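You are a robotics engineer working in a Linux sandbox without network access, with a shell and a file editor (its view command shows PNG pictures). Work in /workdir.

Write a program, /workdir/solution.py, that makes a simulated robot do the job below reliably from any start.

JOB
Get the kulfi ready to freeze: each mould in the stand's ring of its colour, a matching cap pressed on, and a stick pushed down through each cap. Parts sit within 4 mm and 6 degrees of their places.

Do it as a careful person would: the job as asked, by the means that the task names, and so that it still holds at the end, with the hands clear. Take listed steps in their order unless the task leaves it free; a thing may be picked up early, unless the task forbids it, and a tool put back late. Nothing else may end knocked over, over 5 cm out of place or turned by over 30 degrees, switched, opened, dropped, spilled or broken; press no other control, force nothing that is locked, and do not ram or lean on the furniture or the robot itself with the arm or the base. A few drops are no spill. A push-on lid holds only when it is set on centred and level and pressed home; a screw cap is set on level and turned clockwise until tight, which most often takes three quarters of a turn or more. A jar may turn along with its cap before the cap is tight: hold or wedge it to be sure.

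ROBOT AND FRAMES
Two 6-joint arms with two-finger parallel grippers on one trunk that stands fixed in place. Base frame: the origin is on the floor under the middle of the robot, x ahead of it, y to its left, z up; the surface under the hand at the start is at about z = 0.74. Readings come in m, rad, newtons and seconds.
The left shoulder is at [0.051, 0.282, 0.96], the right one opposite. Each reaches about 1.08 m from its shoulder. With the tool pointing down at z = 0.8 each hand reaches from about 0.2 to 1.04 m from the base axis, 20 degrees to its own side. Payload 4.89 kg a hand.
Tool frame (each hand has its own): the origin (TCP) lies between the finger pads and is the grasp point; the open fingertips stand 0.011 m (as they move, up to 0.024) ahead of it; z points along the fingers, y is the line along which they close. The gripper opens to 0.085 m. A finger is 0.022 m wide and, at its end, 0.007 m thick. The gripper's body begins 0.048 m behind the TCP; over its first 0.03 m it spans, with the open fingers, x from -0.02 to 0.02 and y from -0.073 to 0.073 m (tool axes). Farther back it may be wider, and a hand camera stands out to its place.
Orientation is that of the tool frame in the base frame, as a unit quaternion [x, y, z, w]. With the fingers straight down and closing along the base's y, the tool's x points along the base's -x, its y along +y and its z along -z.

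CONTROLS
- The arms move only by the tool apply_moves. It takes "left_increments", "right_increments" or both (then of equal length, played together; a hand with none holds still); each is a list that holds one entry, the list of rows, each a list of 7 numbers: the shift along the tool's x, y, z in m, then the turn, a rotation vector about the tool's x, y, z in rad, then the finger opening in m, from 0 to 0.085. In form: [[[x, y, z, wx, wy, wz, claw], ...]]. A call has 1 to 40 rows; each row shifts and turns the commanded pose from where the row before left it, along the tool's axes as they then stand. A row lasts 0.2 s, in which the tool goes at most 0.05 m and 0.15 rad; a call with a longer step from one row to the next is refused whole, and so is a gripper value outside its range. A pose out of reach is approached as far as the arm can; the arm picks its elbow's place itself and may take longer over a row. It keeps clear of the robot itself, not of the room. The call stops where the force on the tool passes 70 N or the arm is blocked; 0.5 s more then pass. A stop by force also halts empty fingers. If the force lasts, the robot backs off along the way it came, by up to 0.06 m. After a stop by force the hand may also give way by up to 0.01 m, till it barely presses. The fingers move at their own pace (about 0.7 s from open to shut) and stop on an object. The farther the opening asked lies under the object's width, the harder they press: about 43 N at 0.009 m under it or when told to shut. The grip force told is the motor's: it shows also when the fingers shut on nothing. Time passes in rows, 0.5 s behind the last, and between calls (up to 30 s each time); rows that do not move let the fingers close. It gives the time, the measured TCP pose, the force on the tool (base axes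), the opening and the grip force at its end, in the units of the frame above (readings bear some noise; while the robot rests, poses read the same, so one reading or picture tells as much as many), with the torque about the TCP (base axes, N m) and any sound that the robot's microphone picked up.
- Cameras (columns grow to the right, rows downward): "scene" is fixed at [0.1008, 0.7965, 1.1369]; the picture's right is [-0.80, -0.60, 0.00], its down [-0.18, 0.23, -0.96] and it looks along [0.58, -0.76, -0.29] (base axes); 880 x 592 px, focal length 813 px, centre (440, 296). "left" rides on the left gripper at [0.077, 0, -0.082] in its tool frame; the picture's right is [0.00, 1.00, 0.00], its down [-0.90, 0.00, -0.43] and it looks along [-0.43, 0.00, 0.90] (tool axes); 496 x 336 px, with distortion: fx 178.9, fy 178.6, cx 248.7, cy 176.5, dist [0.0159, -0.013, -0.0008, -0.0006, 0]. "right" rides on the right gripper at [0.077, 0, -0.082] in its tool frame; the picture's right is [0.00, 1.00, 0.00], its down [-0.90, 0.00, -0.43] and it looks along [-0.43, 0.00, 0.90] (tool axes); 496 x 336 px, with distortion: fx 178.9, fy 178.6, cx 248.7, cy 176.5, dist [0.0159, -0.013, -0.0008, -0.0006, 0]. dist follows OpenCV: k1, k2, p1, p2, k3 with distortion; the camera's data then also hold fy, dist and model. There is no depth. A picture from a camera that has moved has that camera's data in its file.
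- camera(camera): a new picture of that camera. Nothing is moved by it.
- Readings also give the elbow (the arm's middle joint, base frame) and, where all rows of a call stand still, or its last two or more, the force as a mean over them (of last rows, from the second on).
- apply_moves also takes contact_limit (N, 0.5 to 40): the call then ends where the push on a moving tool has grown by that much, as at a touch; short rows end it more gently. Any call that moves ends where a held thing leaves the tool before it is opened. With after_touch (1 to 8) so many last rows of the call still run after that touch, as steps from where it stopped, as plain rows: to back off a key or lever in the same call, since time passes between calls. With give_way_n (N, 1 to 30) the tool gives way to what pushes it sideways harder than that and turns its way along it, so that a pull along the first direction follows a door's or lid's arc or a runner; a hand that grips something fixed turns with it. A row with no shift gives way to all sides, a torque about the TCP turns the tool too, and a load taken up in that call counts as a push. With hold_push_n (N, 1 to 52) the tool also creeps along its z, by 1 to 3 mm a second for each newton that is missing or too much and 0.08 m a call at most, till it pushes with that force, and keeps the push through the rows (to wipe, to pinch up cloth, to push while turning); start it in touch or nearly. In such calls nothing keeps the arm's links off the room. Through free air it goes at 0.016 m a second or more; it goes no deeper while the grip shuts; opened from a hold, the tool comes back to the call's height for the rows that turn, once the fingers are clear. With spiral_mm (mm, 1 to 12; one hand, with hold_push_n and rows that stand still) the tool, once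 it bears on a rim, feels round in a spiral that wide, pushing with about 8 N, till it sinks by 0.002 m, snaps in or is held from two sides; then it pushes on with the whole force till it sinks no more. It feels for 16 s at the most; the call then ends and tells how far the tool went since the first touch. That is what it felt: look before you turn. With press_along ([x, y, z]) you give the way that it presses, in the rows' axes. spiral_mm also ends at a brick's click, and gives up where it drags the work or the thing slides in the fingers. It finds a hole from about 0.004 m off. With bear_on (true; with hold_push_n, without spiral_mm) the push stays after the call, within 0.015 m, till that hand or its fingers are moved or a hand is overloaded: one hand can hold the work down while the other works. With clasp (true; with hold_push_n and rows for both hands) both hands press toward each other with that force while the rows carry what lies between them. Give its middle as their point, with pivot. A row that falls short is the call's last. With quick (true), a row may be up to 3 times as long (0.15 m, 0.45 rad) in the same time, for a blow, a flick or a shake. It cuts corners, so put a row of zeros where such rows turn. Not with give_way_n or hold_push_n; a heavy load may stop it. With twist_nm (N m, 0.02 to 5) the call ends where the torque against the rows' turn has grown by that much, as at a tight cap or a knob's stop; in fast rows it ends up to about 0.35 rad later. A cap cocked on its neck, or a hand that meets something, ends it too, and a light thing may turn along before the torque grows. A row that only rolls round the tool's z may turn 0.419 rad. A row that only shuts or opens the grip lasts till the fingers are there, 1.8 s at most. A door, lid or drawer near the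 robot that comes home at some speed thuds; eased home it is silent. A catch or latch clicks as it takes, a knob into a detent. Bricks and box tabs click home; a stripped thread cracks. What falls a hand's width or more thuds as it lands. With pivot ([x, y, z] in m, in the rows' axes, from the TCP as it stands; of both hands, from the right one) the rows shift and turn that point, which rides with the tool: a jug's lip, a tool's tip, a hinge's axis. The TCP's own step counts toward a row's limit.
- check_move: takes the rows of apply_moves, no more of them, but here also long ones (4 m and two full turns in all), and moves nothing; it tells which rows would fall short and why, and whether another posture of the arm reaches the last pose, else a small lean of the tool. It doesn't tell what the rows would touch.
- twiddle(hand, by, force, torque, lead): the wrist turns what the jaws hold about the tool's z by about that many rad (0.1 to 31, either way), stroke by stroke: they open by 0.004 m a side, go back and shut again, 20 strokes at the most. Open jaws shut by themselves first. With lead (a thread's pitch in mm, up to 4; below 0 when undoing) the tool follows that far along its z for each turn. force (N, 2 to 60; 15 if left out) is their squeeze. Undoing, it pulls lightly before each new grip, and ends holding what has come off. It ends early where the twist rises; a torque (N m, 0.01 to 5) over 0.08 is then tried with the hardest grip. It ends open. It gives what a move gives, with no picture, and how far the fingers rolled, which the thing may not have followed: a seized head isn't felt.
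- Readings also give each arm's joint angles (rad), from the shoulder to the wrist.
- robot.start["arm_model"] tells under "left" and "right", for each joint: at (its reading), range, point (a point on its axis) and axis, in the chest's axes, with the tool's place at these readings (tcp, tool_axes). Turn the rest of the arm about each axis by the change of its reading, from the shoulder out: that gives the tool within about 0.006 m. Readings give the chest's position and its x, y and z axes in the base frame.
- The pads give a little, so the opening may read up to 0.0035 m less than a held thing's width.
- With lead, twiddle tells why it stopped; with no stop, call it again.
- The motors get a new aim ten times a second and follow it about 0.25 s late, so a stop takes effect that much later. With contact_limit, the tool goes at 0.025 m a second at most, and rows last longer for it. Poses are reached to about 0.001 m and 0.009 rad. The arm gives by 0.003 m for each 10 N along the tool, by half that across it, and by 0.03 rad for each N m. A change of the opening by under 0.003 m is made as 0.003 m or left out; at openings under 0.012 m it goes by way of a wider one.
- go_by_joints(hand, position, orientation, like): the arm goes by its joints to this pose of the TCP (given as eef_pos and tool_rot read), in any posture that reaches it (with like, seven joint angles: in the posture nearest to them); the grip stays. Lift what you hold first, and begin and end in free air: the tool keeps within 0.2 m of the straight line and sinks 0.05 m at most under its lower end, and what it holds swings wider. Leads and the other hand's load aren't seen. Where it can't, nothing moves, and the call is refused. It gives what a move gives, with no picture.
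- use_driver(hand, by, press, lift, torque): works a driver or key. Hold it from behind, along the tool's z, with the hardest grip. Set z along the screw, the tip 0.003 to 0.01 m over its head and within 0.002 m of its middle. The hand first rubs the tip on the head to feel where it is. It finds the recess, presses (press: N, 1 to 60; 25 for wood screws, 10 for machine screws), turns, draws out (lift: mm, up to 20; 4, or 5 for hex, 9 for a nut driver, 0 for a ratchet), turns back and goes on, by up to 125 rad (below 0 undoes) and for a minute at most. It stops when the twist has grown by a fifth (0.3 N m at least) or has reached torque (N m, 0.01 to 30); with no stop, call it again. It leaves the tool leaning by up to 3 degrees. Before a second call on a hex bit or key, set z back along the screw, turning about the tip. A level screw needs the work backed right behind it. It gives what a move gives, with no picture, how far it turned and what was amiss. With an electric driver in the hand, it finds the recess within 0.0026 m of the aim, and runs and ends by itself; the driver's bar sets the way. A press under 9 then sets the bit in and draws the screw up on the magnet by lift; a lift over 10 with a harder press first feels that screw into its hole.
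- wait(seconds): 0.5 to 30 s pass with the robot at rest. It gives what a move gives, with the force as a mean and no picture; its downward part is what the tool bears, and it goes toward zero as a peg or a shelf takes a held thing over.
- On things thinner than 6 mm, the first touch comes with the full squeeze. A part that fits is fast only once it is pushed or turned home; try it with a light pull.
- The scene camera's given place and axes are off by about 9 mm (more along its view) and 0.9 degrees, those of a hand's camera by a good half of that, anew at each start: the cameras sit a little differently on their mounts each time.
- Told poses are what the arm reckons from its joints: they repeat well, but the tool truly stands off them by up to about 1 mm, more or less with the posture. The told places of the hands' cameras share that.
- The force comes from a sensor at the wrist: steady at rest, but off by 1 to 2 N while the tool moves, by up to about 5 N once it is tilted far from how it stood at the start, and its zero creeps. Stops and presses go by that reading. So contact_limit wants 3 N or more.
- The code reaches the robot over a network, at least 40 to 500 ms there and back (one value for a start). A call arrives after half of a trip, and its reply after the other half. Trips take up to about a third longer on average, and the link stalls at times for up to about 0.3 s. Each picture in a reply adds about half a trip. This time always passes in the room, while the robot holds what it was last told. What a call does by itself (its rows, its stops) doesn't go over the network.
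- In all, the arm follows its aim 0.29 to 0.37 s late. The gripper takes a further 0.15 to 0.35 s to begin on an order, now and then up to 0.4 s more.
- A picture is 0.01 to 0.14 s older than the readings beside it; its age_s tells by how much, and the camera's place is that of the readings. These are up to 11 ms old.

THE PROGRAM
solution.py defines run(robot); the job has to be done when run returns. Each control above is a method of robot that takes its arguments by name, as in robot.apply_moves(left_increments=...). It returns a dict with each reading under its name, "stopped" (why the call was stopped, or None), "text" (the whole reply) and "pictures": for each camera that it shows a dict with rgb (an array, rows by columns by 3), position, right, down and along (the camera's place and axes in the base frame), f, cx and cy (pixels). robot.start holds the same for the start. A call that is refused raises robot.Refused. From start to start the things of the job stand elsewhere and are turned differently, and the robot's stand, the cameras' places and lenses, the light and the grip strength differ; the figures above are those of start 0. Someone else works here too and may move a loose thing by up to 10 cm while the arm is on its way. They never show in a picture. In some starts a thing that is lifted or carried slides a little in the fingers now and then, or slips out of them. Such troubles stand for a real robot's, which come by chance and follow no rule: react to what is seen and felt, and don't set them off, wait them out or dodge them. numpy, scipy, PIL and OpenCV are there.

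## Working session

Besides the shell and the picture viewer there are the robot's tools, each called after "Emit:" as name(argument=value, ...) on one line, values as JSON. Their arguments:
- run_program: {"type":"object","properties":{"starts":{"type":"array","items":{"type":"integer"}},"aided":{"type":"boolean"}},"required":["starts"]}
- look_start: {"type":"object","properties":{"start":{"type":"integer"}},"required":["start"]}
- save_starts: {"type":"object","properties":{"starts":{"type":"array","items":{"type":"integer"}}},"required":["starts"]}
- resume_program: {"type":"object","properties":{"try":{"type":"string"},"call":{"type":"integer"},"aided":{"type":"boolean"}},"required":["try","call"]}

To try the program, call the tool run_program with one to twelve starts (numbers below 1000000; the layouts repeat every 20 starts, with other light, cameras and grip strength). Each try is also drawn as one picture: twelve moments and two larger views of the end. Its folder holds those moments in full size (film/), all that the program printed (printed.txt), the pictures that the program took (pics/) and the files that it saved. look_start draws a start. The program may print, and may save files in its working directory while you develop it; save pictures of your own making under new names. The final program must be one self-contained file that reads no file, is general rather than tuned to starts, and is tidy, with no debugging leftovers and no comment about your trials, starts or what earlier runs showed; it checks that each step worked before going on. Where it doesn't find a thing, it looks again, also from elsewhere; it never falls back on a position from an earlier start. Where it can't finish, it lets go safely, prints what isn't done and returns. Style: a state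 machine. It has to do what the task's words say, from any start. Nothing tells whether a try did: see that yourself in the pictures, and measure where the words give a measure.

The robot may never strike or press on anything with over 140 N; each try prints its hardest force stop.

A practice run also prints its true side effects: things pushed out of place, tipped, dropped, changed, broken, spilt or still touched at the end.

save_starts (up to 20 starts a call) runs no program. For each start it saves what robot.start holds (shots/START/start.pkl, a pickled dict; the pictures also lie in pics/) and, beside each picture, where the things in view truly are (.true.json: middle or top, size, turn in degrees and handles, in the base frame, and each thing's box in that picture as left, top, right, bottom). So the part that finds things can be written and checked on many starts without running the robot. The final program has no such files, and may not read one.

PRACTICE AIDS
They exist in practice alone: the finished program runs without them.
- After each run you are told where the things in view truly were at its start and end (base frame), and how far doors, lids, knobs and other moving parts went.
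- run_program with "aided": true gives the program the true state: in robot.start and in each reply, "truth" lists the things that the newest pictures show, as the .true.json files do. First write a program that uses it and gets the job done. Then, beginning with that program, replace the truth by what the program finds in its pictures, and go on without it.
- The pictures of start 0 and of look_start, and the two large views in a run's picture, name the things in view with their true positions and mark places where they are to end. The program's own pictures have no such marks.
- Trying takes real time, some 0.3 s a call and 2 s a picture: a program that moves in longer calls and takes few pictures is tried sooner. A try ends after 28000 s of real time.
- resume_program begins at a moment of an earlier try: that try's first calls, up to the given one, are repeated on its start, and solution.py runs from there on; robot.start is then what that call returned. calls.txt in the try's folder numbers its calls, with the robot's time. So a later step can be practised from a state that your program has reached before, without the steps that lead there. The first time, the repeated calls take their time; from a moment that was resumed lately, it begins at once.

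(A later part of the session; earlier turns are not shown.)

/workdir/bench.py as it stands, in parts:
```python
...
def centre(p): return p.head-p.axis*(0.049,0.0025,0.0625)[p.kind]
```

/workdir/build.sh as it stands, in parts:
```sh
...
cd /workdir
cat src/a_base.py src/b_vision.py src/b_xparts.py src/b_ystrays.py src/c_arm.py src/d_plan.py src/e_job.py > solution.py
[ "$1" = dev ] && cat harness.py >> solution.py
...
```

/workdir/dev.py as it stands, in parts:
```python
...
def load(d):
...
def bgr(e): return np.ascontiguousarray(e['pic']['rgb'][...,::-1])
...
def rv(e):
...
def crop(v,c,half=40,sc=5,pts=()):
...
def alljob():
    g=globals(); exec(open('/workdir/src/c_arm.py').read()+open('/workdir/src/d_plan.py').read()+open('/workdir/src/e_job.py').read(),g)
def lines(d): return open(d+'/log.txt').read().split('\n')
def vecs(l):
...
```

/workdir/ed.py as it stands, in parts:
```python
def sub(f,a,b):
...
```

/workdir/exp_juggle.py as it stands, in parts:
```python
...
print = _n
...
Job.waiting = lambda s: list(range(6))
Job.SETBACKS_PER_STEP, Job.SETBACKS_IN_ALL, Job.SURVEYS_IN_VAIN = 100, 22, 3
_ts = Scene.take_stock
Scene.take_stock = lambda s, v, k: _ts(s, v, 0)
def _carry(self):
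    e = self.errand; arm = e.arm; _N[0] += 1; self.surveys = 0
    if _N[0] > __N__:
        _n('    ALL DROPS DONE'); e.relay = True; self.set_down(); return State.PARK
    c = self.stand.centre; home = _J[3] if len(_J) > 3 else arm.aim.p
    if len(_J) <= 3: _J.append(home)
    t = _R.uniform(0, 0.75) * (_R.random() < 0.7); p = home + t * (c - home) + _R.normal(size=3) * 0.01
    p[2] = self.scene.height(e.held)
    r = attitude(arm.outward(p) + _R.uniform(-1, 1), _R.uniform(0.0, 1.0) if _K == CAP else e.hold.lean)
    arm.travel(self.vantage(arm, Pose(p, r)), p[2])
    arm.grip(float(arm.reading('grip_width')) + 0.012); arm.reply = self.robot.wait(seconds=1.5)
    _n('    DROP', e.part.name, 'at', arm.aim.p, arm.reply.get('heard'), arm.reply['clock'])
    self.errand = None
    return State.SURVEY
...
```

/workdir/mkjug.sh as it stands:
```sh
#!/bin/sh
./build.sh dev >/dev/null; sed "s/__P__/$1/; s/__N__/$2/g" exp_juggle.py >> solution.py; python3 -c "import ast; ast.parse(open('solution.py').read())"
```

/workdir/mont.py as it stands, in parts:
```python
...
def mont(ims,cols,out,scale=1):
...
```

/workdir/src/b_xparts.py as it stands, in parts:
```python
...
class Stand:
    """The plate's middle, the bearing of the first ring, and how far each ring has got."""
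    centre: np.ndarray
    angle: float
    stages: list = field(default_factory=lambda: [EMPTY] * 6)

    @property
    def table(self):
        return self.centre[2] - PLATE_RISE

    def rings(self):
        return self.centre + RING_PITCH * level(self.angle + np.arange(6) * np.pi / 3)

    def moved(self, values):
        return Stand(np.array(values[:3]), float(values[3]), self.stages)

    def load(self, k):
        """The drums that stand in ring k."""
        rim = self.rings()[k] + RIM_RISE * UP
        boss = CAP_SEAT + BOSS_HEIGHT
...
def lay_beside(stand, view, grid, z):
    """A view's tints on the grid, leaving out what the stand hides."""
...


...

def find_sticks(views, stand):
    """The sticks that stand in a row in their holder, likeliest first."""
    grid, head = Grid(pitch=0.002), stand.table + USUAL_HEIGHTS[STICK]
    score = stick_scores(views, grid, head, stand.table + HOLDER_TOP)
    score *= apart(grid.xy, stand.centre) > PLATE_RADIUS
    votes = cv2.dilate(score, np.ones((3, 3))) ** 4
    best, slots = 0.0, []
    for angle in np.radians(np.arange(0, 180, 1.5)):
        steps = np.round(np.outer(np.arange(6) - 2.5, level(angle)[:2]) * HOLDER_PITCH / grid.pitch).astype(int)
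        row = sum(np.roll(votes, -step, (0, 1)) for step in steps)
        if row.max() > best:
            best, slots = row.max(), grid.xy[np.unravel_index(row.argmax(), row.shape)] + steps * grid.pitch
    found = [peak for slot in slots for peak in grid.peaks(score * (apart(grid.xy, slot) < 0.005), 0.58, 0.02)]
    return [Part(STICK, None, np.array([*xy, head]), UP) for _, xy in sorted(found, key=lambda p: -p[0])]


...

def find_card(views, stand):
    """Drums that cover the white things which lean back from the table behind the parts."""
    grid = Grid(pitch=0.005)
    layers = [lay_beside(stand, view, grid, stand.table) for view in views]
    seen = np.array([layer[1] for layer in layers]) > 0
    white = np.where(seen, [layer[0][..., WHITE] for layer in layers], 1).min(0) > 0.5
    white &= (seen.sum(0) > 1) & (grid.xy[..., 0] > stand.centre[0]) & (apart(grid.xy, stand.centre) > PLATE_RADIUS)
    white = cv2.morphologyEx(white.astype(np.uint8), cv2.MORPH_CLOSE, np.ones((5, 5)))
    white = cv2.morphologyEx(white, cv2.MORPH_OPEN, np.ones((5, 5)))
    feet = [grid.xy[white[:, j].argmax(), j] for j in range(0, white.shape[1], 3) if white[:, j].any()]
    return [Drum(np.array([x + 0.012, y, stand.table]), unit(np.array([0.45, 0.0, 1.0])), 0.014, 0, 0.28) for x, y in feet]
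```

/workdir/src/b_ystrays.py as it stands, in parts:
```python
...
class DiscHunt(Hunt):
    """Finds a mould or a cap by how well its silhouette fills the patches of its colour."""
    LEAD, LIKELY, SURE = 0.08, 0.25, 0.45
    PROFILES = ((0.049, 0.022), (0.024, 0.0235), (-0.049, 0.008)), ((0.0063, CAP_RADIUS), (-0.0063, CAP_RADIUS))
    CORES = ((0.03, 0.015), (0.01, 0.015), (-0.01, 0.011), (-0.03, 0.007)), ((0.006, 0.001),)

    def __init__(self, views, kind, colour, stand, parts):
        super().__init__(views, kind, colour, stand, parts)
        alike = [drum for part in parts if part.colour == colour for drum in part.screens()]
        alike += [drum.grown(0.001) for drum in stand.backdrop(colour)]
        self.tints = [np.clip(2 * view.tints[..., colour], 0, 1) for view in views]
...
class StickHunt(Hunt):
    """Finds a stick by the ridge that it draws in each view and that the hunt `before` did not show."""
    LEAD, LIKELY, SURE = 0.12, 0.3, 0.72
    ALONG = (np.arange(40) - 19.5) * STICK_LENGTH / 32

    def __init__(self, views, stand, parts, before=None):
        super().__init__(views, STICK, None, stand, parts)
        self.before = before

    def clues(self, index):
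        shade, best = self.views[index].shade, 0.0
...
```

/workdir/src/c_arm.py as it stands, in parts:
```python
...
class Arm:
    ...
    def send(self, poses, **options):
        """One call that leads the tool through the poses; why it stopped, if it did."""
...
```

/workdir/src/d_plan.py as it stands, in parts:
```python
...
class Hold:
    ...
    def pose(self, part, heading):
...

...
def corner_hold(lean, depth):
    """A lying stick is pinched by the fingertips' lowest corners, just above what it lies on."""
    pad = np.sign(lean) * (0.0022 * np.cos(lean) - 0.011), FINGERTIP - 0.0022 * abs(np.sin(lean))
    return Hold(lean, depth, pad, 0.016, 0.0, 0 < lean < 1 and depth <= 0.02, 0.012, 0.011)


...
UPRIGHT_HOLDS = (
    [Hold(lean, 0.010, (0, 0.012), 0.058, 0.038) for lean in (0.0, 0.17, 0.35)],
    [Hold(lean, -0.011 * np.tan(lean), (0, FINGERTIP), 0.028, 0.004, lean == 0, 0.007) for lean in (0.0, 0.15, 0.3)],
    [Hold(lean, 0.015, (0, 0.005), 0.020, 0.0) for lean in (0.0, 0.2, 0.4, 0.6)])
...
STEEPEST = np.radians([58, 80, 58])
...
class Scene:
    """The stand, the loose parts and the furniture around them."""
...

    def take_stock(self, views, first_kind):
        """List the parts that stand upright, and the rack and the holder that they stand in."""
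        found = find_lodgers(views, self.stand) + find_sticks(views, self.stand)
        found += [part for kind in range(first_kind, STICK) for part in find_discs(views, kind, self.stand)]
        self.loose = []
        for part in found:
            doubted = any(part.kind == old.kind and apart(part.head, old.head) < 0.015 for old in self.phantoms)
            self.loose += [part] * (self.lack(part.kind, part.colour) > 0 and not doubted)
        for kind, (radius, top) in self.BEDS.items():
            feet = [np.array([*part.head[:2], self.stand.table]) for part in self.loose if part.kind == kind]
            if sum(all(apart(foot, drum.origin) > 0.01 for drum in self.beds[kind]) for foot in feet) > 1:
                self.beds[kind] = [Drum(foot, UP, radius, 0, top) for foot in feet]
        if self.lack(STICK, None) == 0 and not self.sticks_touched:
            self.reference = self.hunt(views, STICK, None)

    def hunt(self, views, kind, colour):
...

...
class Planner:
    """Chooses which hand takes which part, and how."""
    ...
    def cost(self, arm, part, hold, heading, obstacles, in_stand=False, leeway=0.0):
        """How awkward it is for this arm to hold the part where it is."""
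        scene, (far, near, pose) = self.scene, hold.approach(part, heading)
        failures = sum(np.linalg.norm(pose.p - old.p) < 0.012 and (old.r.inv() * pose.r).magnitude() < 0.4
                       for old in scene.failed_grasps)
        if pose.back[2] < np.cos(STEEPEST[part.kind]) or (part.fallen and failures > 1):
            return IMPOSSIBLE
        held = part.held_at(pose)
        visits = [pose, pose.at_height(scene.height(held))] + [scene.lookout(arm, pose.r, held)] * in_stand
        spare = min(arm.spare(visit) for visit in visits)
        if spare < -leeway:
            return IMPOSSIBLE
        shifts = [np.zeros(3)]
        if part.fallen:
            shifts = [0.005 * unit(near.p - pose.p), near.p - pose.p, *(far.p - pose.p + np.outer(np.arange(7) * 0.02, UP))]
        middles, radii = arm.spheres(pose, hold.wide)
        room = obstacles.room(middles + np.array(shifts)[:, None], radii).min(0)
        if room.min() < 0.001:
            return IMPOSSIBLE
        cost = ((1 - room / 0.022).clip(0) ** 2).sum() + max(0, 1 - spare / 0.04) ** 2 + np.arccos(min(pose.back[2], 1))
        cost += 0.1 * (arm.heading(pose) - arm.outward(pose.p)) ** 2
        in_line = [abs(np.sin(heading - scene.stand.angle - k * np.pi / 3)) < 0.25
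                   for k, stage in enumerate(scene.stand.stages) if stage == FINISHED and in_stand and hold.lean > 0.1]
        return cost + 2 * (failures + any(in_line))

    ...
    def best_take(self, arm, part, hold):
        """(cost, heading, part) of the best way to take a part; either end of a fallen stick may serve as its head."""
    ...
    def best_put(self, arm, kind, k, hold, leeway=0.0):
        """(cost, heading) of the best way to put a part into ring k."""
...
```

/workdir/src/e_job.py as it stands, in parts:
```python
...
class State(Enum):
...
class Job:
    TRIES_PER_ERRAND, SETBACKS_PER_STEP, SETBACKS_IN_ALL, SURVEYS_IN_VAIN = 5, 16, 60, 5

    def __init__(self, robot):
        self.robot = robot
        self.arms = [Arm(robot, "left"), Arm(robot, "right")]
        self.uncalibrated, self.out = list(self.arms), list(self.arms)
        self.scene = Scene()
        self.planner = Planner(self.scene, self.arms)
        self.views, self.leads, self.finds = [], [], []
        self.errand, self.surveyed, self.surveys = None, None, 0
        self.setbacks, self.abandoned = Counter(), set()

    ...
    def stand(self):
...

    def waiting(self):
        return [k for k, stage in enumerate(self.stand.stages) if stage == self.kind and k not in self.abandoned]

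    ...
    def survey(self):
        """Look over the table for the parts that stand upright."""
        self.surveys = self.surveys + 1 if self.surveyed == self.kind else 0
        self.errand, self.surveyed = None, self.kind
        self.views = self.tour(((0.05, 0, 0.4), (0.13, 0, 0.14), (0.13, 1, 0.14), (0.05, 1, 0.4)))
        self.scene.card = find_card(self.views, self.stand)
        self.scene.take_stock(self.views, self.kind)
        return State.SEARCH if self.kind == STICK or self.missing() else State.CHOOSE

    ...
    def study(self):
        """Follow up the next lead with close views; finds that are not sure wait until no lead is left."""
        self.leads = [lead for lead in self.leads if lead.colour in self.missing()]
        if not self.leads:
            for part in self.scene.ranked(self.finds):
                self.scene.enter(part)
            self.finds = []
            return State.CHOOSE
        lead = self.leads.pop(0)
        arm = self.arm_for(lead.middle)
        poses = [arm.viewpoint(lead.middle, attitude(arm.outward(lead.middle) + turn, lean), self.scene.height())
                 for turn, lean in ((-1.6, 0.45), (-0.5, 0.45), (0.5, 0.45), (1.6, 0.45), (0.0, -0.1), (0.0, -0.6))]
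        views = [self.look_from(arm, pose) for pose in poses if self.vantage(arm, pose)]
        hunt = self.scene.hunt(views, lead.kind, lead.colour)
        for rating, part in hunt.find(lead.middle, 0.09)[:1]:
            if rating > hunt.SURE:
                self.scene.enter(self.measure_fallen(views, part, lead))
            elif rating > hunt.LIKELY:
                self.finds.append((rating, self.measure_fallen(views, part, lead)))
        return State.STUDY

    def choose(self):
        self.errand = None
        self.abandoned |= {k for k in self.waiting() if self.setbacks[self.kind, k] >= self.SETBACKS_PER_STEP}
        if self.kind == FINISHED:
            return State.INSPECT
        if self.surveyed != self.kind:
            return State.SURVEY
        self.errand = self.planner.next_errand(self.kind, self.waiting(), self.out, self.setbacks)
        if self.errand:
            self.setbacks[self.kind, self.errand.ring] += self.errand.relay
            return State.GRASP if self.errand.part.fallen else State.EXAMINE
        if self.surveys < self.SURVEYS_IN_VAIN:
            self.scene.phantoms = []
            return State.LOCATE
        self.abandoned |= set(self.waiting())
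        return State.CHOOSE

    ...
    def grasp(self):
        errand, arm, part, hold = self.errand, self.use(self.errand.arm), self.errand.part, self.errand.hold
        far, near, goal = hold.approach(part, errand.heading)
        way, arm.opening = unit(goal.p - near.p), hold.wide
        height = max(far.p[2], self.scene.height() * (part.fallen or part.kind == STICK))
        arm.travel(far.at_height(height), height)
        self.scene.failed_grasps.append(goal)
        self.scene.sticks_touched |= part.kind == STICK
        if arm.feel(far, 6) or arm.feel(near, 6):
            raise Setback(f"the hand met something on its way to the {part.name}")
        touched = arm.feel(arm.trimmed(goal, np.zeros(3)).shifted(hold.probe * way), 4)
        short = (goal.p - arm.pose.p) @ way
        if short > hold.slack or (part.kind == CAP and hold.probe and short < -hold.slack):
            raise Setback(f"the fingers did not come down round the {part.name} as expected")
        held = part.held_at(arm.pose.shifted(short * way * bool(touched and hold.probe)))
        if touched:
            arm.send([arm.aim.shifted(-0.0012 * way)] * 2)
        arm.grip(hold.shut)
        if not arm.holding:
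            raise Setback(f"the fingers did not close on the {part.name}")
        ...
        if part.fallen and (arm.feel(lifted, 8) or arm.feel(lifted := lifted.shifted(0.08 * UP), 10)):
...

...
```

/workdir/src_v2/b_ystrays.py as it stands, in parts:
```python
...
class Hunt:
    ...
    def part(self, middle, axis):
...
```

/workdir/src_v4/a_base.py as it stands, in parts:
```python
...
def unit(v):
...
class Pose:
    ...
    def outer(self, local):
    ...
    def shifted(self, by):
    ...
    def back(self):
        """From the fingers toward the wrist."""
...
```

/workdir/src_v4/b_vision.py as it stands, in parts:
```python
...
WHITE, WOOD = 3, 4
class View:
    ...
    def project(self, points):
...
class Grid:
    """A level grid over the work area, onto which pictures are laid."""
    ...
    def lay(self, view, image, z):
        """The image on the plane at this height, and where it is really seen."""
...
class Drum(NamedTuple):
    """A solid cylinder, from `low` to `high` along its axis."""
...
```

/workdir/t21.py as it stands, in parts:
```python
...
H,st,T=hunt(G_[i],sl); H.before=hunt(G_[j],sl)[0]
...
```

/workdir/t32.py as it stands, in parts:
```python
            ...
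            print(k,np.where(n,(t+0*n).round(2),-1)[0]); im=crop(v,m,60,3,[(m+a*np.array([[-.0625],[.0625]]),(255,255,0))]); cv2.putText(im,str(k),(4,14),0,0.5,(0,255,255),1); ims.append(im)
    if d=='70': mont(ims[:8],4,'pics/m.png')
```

```bash
cd /workdir; sed -n '730,736p;801,806p' runs/018_start83/log.txt | cut -c1-220; sed -n '404,410p;462,470p' runs/018_start84/log.txt | cut -c1-220;  sed -n '402,406p' runs/018_start87/log.txt | cut -c1-220; sed -n '334,342p' runs/018_start81/log.txt | cut -c1-220; cat > t35.py <<'E'
from dev import *
import re
ims=[]
for d,line in (('83',729),('84',403),('87',401),('81',333),('82',562),('83',171)):
    T=lines('runs/018_start'+d); n=[int(l.split()[1]) for l in T[:line] if l.startswith('  look')]
    L=pickle.load(open('runs/018_start%s/log.pkl'%d,'rb')); c=vecs(T[line])[0]
    for e in L[n[-1]-40:n[-1]+1]: e['pic']['rgb']=cv2.imdecode(e['pic']['rgb'],1)
    V=[rv(e) for e in L[max(n[-1]-40,0):n[-1]+1] if e['tag']=='study']
    v=min(V[::-1],key=lambda v:np.linalg.norm(v.project(c)-[248,150])+60*np.arccos(unit(v.place-c)[2]))
    im=crop(v,c,110,2,[(c,(255,255,0))]); cv2.putText(im,d,(4,16),0,0.6,(0,255,255),2); ims.append(im)
mont(ims,3,'pics/m.png')
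E
python3 t35.py
```

```text
    choose right stick mid [0.735 0.028 0.743] axis [ 0.59 -0.8   0.  ] tilt 90 FALLEN err [0.1 -0.4 -0.4] ttilt 90 ring 1 lean 0.75 depth 0.02 shut 0  back [ 0.4345 -0.5875  0.6827]
GRASP t 1902 call 760
    feel True [ 0.7817 -0.0366  0.8302] left [0.1 -1.4 27.4] F [-2.9 -0.6  0.3]
!! Setback('the hand met something on its way to the stick')
grasp: the hand met something on its way to the stick
RECOVER t 1931 call 765
    grip 0.016 0.0147 0
    choose right stick mid [0.735 0.027 0.743] axis [ 0.6 -0.8 -0. ] tilt 90 FALLEN err [0.0 -1.2 -0.5] ttilt 90 ring 1 lean 0.75 depth 0.02 shut 0  back [ 0.4382 -0.5873  0.6804]
GRASP t 2088 call 836
    feel True [ 0.7829 -0.0374  0.8287] left [1.1 -1.5 26.2] F [-3.1 -0.5  0.5]
!! Setback('the hand met something on its way to the stick')
grasp: the hand met something on its way to the stick
RECOVER t 2115 call 841
    choose right stick mid [0.735 0.024 0.742] axis [ 0.59 -0.81 -0.01] tilt 90 FALLEN err [-4.6 7.4 -0.9] ttilt 90 ring 0 lean 0.75 depth 0.02 shut 0  back [ 0.4362 -0.5943  0.6757]
GRASP t 1098 call 424
    feel False [ 0.7824 -0.0395  0.8023] left [0.5 -0.5 0.8] F [-2.   0.  -4.5]
    feel True [ 0.78   -0.035   0.7983] left [13.3 -16.8 20.4] F [-2.1 -0.6 -5.6]
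!! Setback('the hand met something on its way to the stick')
grasp: the hand met something on its way to the stick
RECOVER t 1132 call 430
    choose right stick mid [0.737 0.021 0.741] axis [ 0.58 -0.81 -0.  ] tilt 90 FALLEN err [-2.7 4.3 -1.7] ttilt 90 ring 0 lean 0.75 depth 0.02 shut 0  back [ 0.4264 -0.5949  0.6813]
GRASP t 1270 call 491
    feel False [ 0.7836 -0.0432  0.8022] left [0.7 -0.9 0.8] F [-1.3 -0.2 -5.2]
    feel False [ 0.7694 -0.0227  0.7786] left [1.5 -1.3 1.1] F [-1.4 -2.  -5.1]
    trimmed [-1.5 1.3 0.0]
    feel True [ 0.7696 -0.0228  0.7776] left [3.2 -2.6 26.1] F [-1.7 -1.  -6. ]
!! Setback('the fingers did not come down round the stick as expected')
grasp: the fingers did not come down round the stick as expected
RECOVER t 1304 call 498
    choose left stick mid [ 0.751 -0.05   0.744] axis [0.05 1.   0.03] tilt 89 FALLEN err [2.3 -1.7 1.3] ttilt 90 ring 5 lean 0.75 depth 0.02 shut 0  back [0.0353 0.7133 0.6999]
GRASP t 1090 call 438
    feel True [0.7553 0.0253 0.8102] left [0.2 -1.5 3.8] F [1.1 1.7 0.9]
!! Setback('the hand met something on its way to the stick')
grasp: the hand met something on its way to the stick
    choose left stick mid [0.743 0.075 0.744] axis [-0.09  1.    0.02] tilt 89 FALLEN err [2.2 2.0 1.0] ttilt 90 ring 5 lean 0.75 depth 0.02 shut 0  back [-0.0648  0.7166  0.6944]
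GRASP t 915.8 call 357
    feel False [0.7362 0.1532 0.8063] left [-0.1 1.4 0.9] F [ 2.2 -2.4  0.1]
    feel False [0.7379 0.1283 0.7823] left [-0.6 1.6 1.2] F [ 0.4 -1.8  2.2]
    trimmed [0.6 -1.6 0.0]
    feel True [0.7386 0.1279 0.7777] left [-0.5 2.3 22.6] F [ 2.5 -2.4 -0.5]
    grip 0 0 29.5
!! Setback('the fingers did not close on the stick')
grasp: the fingers did not close on the stick
```

View /workdir/pics/m.png

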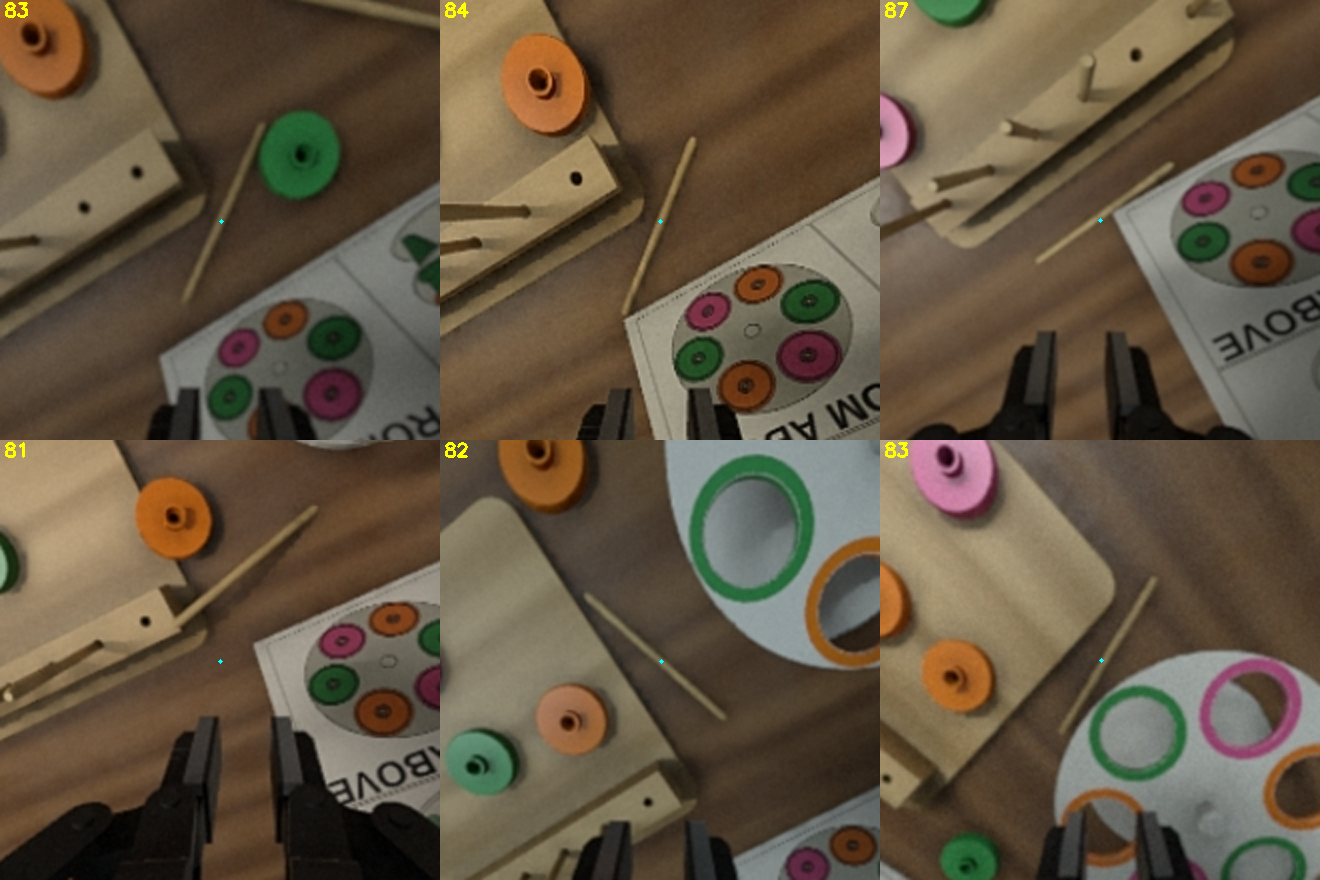

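```bash
cd /workdir; cat > t36.py <<'E'
from dev import *
ims=[]
for d in sys.argv[1:]:
    L=pickle.load(open('runs/%s/log.pkl'%d,'rb')); I=[i for i,e in enumerate(L) if e['tag']=='survey'][:8]
    for i in I: L[i]['pic']['rgb']=cv2.imdecode(L[i]['pic']['rgb'],1)
    V=[rv(L[i]) for i in I]; st=V[0].stand; C=find_card(V,st)
    print(d,st.centre,len(C),'x %.3f..%.3f y %.3f..%.3f'%(min(c.origin[0] for c in C),max(c.origin[0] for c in C),min(c.origin[1] for c in C),max(c.origin[1] for c in C)), {t['name']:(t.get('centre'),t.get('size')) for e in L[:60] for t in e['truth'] or [] if 'kulfi' not in t['name'] and 'card' in t['name']})
    for v in sorted(V,key=lambda v:abs(v.place[1]-st.centre[1]+0.1)+v.place[0])[:1]:
        im=bgr(v.e).copy()
        for c in C: cv2.line(im,*[tuple(v.project(c.origin+h*c.axis).round().astype(int).tolist()) for h in (0,0.1)],(255,255,0),1)
        ims.append(im)
mont(ims,3,'pics/m.png')
E
python3 t36.py 018_start81 018_start83 018_start84 018_start87 018_start85 017_start76; python3 - <<'E'
import json
print([(t['name'],t.get('centre') or t.get('top'),t.get('size'),t.get('tilt')) for t in json.load(open('/workdir/shots/0/pics/000_scene.true.json')) if 'kulfi' not in t['name']] )
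E
```

```text
018_start81 [0.5802 0.239  0.8185] 81 x 0.597..1.057 y -0.600..0.840 {}
018_start83 [0.5451 0.1538 0.8184] 82 x 0.562..1.042 y -0.600..0.840 {}
018_start84 [0.5811 0.1847 0.8174] 82 x 0.802..1.057 y -0.495..0.840 {}
018_start87 [0.549  0.2225 0.8185] 80 x 0.567..1.057 y -0.600..0.840 {}
018_start85 [0.6886 0.147  0.8181] 21 x 0.897..1.057 y 0.075..0.765 {}
017_start76 [0.7295 0.1    0.8182] 14 x 0.922..0.932 y 0.045..0.315 {}Traceback (most recent call last):
  File "<stdin>", line 2, in <module>
TypeError: string indices must be integers, not 'str'
```

View /workdir/pics/m.png

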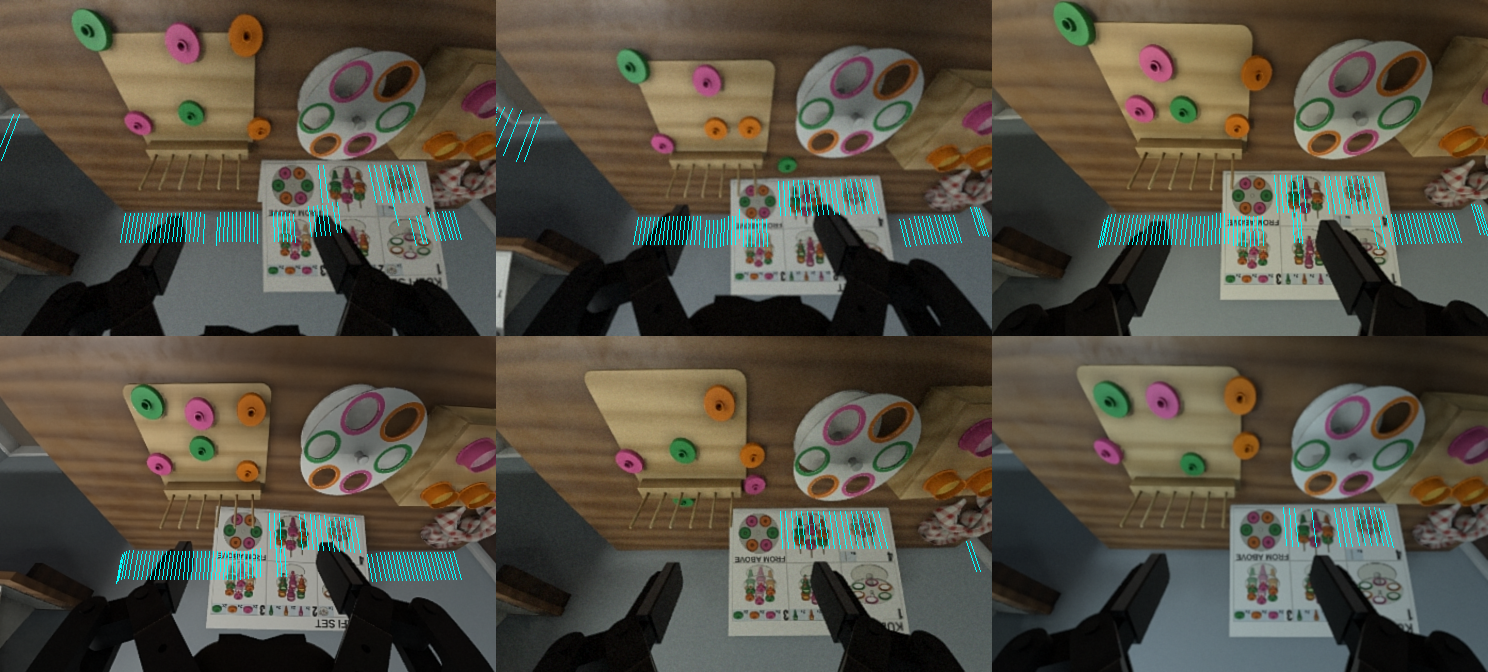

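```bash
cd /workdir; cat > t37.py <<'E'
from dev import *
ims=[]
for d in sys.argv[1:]:
    L=pickle.load(open('runs/%s/log.pkl'%d,'rb')); I=[i for i,e in enumerate(L) if e['tag']=='survey'][-8:]
    for i in I: L[i]['pic']['rgb']=cv2.imdecode(L[i]['pic']['rgb'],1)
    V=[rv(L[i]) for i in I]; st=V[0].stand
    grid = Grid((0.6,-0.3),(1.06,0.6),0.005)
    layers = [lay_beside(st, view, grid, st.table) for view in V]
    seen = np.array([layer[1] for layer in layers]); W=np.array([layer[0][..., WHITE] for layer in layers])
    f=(W*seen).sum(0)/np.maximum(seen.sum(0),1)
    rgb=np.nanmedian([np.where(s[...,None]>0,grid.lay(v,v.rgb,st.table)[0],np.nan) for v,s in zip(V,seen)],0); rgb=np.nan_to_num(rgb)[...,::-1]
    ims+= [cv2.resize(x.astype(np.uint8),None,fx=2,fy=2,interpolation=0) for x in (rgb,np.dstack([f*255]*3),np.dstack([seen.sum(0)*30]*3))]
mont(ims,3,'pics/m.png')
E
python3 t37.py 018_start81 018_start83 018_start85 015_start61 015_start72 015_start68 2>/dev/null
```

```text
(no output)
```

View /workdir/pics/m.png

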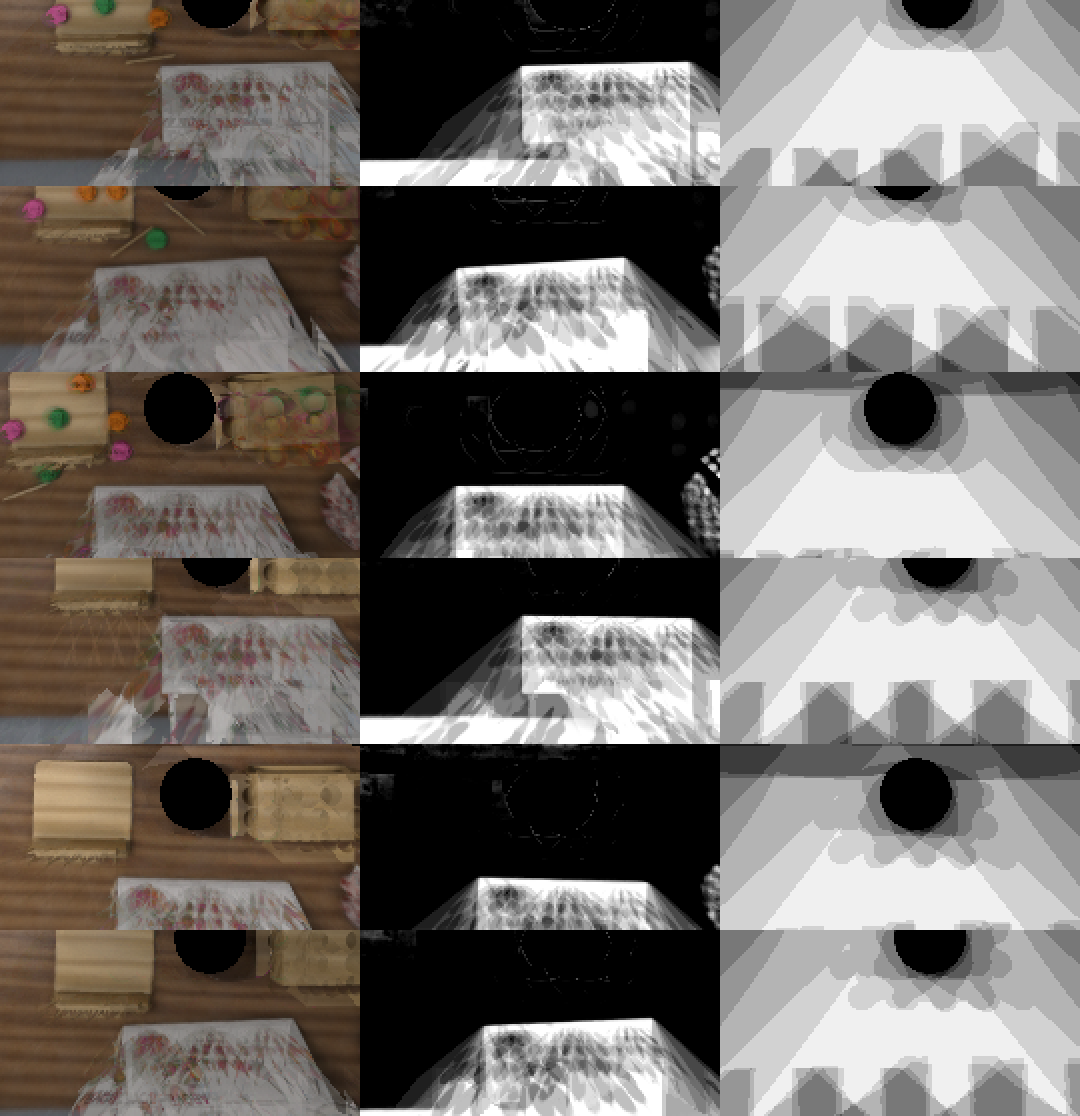

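```bash
cd /workdir; cat > e2.py <<'E'
from ed import sub
s=open('src/b_xparts.py').read(); i=s.index('def find_card')
open('src/b_xparts.py','w').write(s[:i]+'''def find_card(views, stand):
    """Drums that cover the card which leans back behind the parts, found by its long white front edge."""
    grid = Grid(pitch=0.005)
    tints, seen = map(np.array, zip(*(lay_beside(stand, view, grid, stand.table) for view in views)))
    white = (tints[..., WHITE] * seen).sum(0) / (seen.sum(0) + 0.5)
    edge = (np.roll(white, -1, 0) - np.roll(white, 2, 0) > 0.55) & (grid.xy[..., 0] > stand.centre[0])
    edge = cv2.morphologyEx(edge.astype(np.uint8), cv2.MORPH_CLOSE, np.ones((1, 15)))
    count, labels, boxes, _ = cv2.connectedComponentsWithStats(edge)
    fronts = [labels == k for k in range(1, count) if boxes[k, cv2.CC_STAT_WIDTH] * grid.pitch > 0.2]
    feet = [grid.xy[front[:, j].argmax(), j] for front in fronts[:1] for j in np.flatnonzero(front.any(0))[::2]]
    return [Drum(np.array([x + 0.012, y, stand.table]), unit(np.array([0.45, 0.0, 1.0])), 0.012, 0, 0.28) for x, y in feet]
''')
sub('src/d_plan.py','0.012, 0.011)','0.012, 0.014)')
sub('src/d_plan.py','''        failures = sum(np.linalg.norm(pose.p - old.p) < 0.012 and (old.r.inv() * pose.r).magnitude() < 0.4
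                       for old in scene.failed_grasps)
        if pose.back[2] < np.cos(STEEPEST[part.kind]) or (part.fallen and failures > 1):
''','''        pad = [hold.pad[0], 0.0, hold.pad[1]]
        alike = [(old.r.inv() * pose.r).magnitude() < 0.3 for old in scene.failed_grasps
                 if np.linalg.norm(pose.outer(pad) - old.p) < 0.013]
        if pose.back[2] < np.cos(STEEPEST[part.kind]) or (part.fallen and any(alike)):
''')
sub('src/d_plan.py','return cost + 2 * (failures + any(in_line))','return cost + 2 * (len(alike) + sum(alike) + any(in_line))')
sub('src/e_job.py','self.scene.failed_grasps.append(goal)','self.scene.failed_grasps.append(Pose(part.head - hold.depth * part.axis, goal.r))')
sub('src/e_job.py','arm.send([arm.aim.shifted(-0.0012 * way)] * 2)','arm.send([arm.aim.shifted(-(0.0005 if hold.aslant else 0.0012) * way)] * 2)')
sub('src/e_job.py','SURVEYS_IN_VAIN = 5, 16, 60, 5','ROUNDS_IN_VAIN = 5, 20, 70, 4')
sub('src/e_job.py','self.errand, self.surveyed, self.surveys = None, None, 0','self.errand, self.surveyed = None, None\n        self.surveys = self.in_vain = 0')
sub('src/e_job.py','''        if self.surveys < self.SURVEYS_IN_VAIN:
            self.scene.phantoms = []
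            return State.LOCATE
        self.abandoned |= set(self.waiting())
''','''        self.scene.phantoms, self.scene.failed_grasps = [], []
        self.in_vain += 1
        if self.in_vain <= self.ROUNDS_IN_VAIN:
            return State.LOCATE
        self.abandoned |= set(self.waiting())
        self.in_vain = 0
''')
sub('src/e_job.py','''            self.surveys = 0
        else:''','''            self.surveys = self.in_vain = 0
        else:''')
sub('src/e_job.py','elif rating > hunt.LIKELY:','elif rating > hunt.LIKELY * (1 - 0.12 * self.in_vain):')
sub('src/b_ystrays.py','0.08, 0.25, 0.45','0.08, 0.3, 0.45')
sub('src/b_ystrays.py','0.12, 0.3, 0.72','0.12, 0.5, 0.72')
sub('exp_juggle.py','Job.SURVEYS_IN_VAIN','Job.ROUNDS_IN_VAIN')
sub('exp_juggle.py','self.surveys = 0','self.surveys = self.in_vain = 0')
E
python3 e2.py; ./build.sh dev; python3 t36.py 018_start81 018_start83 018_start84 018_start87 018_start85 017_start76
cat > t38.py <<'E'
from dev import *
for d in sorted(glob.glob('runs/01[5-8]_*')):
    L=pickle.load(open(d+'/log.pkl','rb')); I=[i for i,e in enumerate(L) if e['tag']=='survey']; out=[]
    for J in (I[:8],I[-8:]):
        for i in J:
            if L[i]['pic']['rgb'].ndim<3: L[i]['pic']['rgb']=cv2.imdecode(L[i]['pic']['rgb'],1)
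        V=[rv(L[i]) for i in J]; st=V[0].stand; C=find_card(V,st); o=np.array([c.origin for c in C])
        out.append('%d x %.3f..%.3f y %.3f..%.3f'%(len(C),o[:,0].min(),o[:,0].max(),o[:,1].min(),o[:,1].max()) if C else 'NONE')
    print(d[5:],*out,sep=' | ')
E
python3 t38.py
```

```text
1943 solution.py
018_start81 [0.5802 0.239  0.8185] 43 x 0.752..0.757 y 0.105..0.525 {}
018_start83 [0.5451 0.1538 0.8184] 44 x 0.787..0.807 y -0.065..0.365 {}
018_start84 [0.5811 0.1847 0.8174] 43 x 0.797..0.797 y -0.035..0.385 {}
018_start87 [0.549  0.2225 0.8185] 44 x 0.767..0.812 y -0.045..0.385 {}
018_start85 [0.6886 0.147  0.8181] 43 x 0.892..0.892 y -0.060..0.360 {}
017_start76 [0.7295 0.1    0.8182] 44 x 0.917..0.927 y -0.095..0.335 {}
015_start61 | 43 x 0.752..0.757 y 0.105..0.525 | 43 x 0.752..0.757 y 0.105..0.525
015_start62 | 44 x 0.827..0.852 y 0.060..0.490 | 43 x 0.827..0.842 y 0.065..0.485
015_start63 | 43 x 0.787..0.802 y -0.065..0.355 | 43 x 0.787..0.802 y -0.065..0.355
015_start68 | 43 x 0.827..0.847 y 0.010..0.430 | 44 x 0.827..0.857 y 0.005..0.435
015_start72 | 44 x 0.942..0.967 y -0.005..0.425 | 44 x 0.942..0.967 y -0.005..0.425
015_start73 | 43 x 0.827..0.832 y -0.060..0.360 | 43 x 0.827..0.832 y -0.060..0.360
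016_start60 | 43 x 0.757..0.772 y -0.100..0.320 | 43 x 0.767..0.782 y -0.105..0.315
016_start64 | 43 x 0.792..0.802 y -0.035..0.385 | 43 x 0.792..0.802 y -0.035..0.385
016_start65 | 43 x 0.892..0.897 y -0.060..0.360 | 44 x 0.887..0.902 y -0.065..0.365
016_start66 | 43 x 0.782..0.802 y -0.055..0.365 | 43 x 0.782..0.802 y -0.055..0.365
016_start67 | 43 x 0.767..0.802 y -0.040..0.380 | 43 x 0.767..0.802 y -0.040..0.380
016_start69 | 43 x 0.762..0.777 y 0.025..0.445 | 43 x 0.762..0.777 y 0.025..0.445
016_start70 | 43 x 0.782..0.807 y -0.105..0.315 | 44 x 0.782..0.822 y -0.105..0.325
016_start71 | 43 x 0.937..0.947 y 0.080..0.500 | 44 x 0.937..0.957 y 0.075..0.505
017_start74 | 43 x 0.837..0.857 y -0.065..0.355 | 44 x 0.837..0.862 y -0.070..0.360
017_start75 | 43 x 0.822..0.832 y 0.005..0.425 | 43 x 0.822..0.832 y 0.005..0.425
017_start76 | 44 x 0.917..0.927 y -0.095..0.335 | 44 x 0.917..0.927 y -0.095..0.335
017_start77 | 43 x 0.877..0.907 y 0.005..0.425 | 43 x 0.877..0.907 y 0.005..0.425
017_start78 | 43 x 0.832..0.837 y 0.055..0.475 | 44 x 0.832..0.847 y 0.055..0.485
017_start79 | 50 x 0.827..0.887 y 0.075..0.565 | 43 x 0.827..0.882 y 0.075..0.495
018_start80 | 44 x 0.757..0.782 y -0.100..0.330 | 43 x 0.757..0.772 y -0.100..0.320
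018_start81 | 43 x 0.752..0.757 y 0.105..0.525 | 43 x 0.762..0.777 y 0.100..0.520
018_start82 | 44 x 0.827..0.847 y 0.060..0.490 | 43 x 0.827..0.847 y 0.060..0.480
018_start83 | 44 x 0.787..0.807 y -0.065..0.365 | 43 x 0.787..0.817 y -0.060..0.360
018_start84 | 43 x 0.797..0.797 y -0.035..0.385 | 43 x 0.802..0.807 y -0.015..0.405
018_start85 | 43 x 0.892..0.892 y -0.060..0.360 | 43 x 0.892..0.892 y -0.060..0.360
018_start86 | 44 x 0.782..0.802 y -0.055..0.375 | 43 x 0.787..0.802 y -0.055..0.365
018_start87 | 44 x 0.767..0.812 y -0.045..0.385 | 43 x 0.767..0.802 y -0.045..0.375
```

View /workdir/pics/m.png

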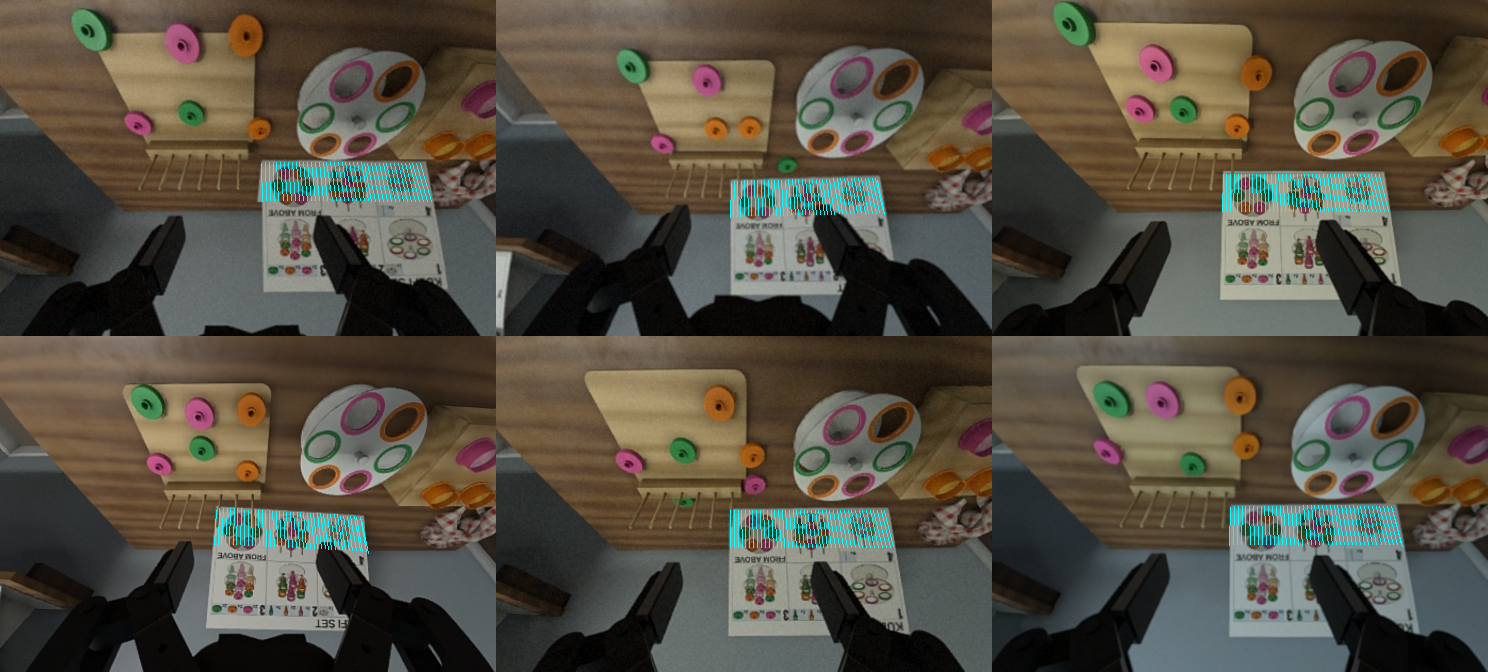

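```bash
cd /workdir; cat > t39.py <<'E'
from t22 import *
done=set()
for d in sorted(glob.glob('runs/01[5-8]_*')):
    n=int(d.split('start')[1])%20
    if n in done or n%2!=int(sys.argv[1]): continue
    done.add(n)
    L=pickle.load(open(d+'/log.pkl','rb')); J=[i for i,e in enumerate(L) if e['tag']=='survey'][:8]
    for i in J: L[i]['pic']['rgb']=cv2.imdecode(L[i]['pic']['rgb'],1)
    V=[rv(L[i]) for i in J]; S=Scene(); S.stand=V[0].stand; S.stand.stages=[0]*6; S.card=find_card(V,S.stand); S.take_stock(V,0); P=Planner(S,arms); out=[]
    for kind in range(3):
        S.stand.stages=[kind]*6; S.loose=[p for p in S.loose if p.kind>=kind]
        H=[h for h in UPRIGHT_HOLDS[kind]]
        t=[min(P.best_take(a,p,h)[0] for a in arms for h in H) for p in S.loose if p.kind==kind]
        u=[min(P.best_put(a,kind,k,h)[0] for a in arms for h in H if h.final) for k in range(6)]
        out.append('%d take<%.1f put<%.1f'%(len(t),max(t),max(u)))
    print(d[5:],*out,sep=' | ',flush=True)
E
python3 t39.py 0 > o1.txt & python3 t39.py 1 > o2.txt; wait; cat o1.txt o2.txt
```

```text
015_start62 | 6 take<1.3 put<1.2 | 6 take<0.1 put<2.9 | 6 take<0.1 put<0.4
015_start68 | 6 take<1.3 put<1.2 | 6 take<0.3 put<2.9 | 6 take<0.1 put<0.4
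015_start72 | 6 take<1.3 put<1.2 | 6 take<0.6 put<2.9 | 6 take<0.5 put<0.4
016_start60 | 6 take<1.3 put<1.2 | 6 take<0.3 put<2.9 | 5 take<0.1 put<0.4
016_start64 | 6 take<1.3 put<1.2 | 6 take<0.4 put<2.9 | 6 take<0.1 put<0.4
016_start66 | 6 take<1.3 put<1.2 | 6 take<0.3 put<2.9 | 6 take<0.2 put<0.4
016_start70 | 6 take<1.3 put<1.2 | 6 take<0.5 put<2.9 | 6 take<0.1 put<0.4
017_start74 | 6 take<1.3 put<1.2 | 6 take<0.4 put<2.9 | 6 take<0.2 put<0.4
017_start76 | 6 take<1.3 put<1.2 | 6 take<0.4 put<2.9 | 6 take<0.3 put<0.4
017_start78 | 6 take<1.3 put<1.2 | 6 take<0.1 put<2.9 | 6 take<0.1 put<0.4
015_start61 | 6 take<1.3 put<1.2 | 6 take<0.3 put<2.9 | 6 take<0.1 put<0.4
015_start63 | 6 take<1.3 put<1.2 | 6 take<0.7 put<2.9 | 6 take<0.1 put<0.4
015_start73 | 6 take<1.3 put<1.2 | 6 take<0.4 put<2.9 | 6 take<0.1 put<0.4
016_start65 | 6 take<1.3 put<1.2 | 6 take<1.8 put<2.9 | 5 take<0.1 put<0.4
016_start67 | 6 take<1.3 put<1.2 | 6 take<0.8 put<2.9 | 6 take<0.1 put<0.4
016_start69 | 6 take<1.3 put<1.2 | 6 take<0.4 put<2.9 | 6 take<0.1 put<0.4
016_start71 | 6 take<1.3 put<1.2 | 6 take<0.1 put<2.9 | 6 take<0.6 put<0.4
017_start75 | 6 take<1.3 put<1.2 | 6 take<0.4 put<2.9 | 6 take<0.1 put<0.4
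017_start77 | 6 take<1.3 put<1.2 | 6 take<0.8 put<2.9 | 6 take<0.3 put<0.4
017_start79 | 6 take<1.3 put<1.2 | 6 take<0.5 put<2.9 | 6 take<0.3 put<0.4
```

```bash
cd /workdir; cat > e3.py <<'E'
from ed import sub
sub('src/b_xparts.py','def find_sticks(views, stand):','def find_sticks(views, stand, rigour):')
sub('src/b_xparts.py','< 0.005), 0.58, 0.02)','< 0.005), 0.58 * rigour, 0.02)')
sub('src/d_plan.py','def take_stock(self, views, first_kind):','def take_stock(self, views, first_kind, rigour=1.0):')
sub('src/d_plan.py','find_sticks(views, self.stand)','find_sticks(views, self.stand, rigour)')
s=open('src/e_job.py').read().replace('take_stock(self.views, self.kind)','take_stock(self.views, self.kind, self.rigour)'); open('src/e_job.py','w').write(s)
sub('src/e_job.py','hunt.LIKELY * (1 - 0.12 * self.in_vain)','hunt.LIKELY * self.rigour')
sub('src/e_job.py','''    def waiting(self):''','''    @property
    def rigour(self):
        """The share of the usual evidence that is asked of a find; it falls with each search in vain."""
        return 1 - 0.12 * self.in_vain

    def waiting(self):''')
sub('exp_juggle.py','lambda s, v, k: _ts(s, v, 0)','lambda s, v, k, r: _ts(s, v, 0, r)')
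E
python3 e3.py; ./mkexp.sh "(0.08,0.17,0.17)" "print=_n"
```

```text
(no output)
```

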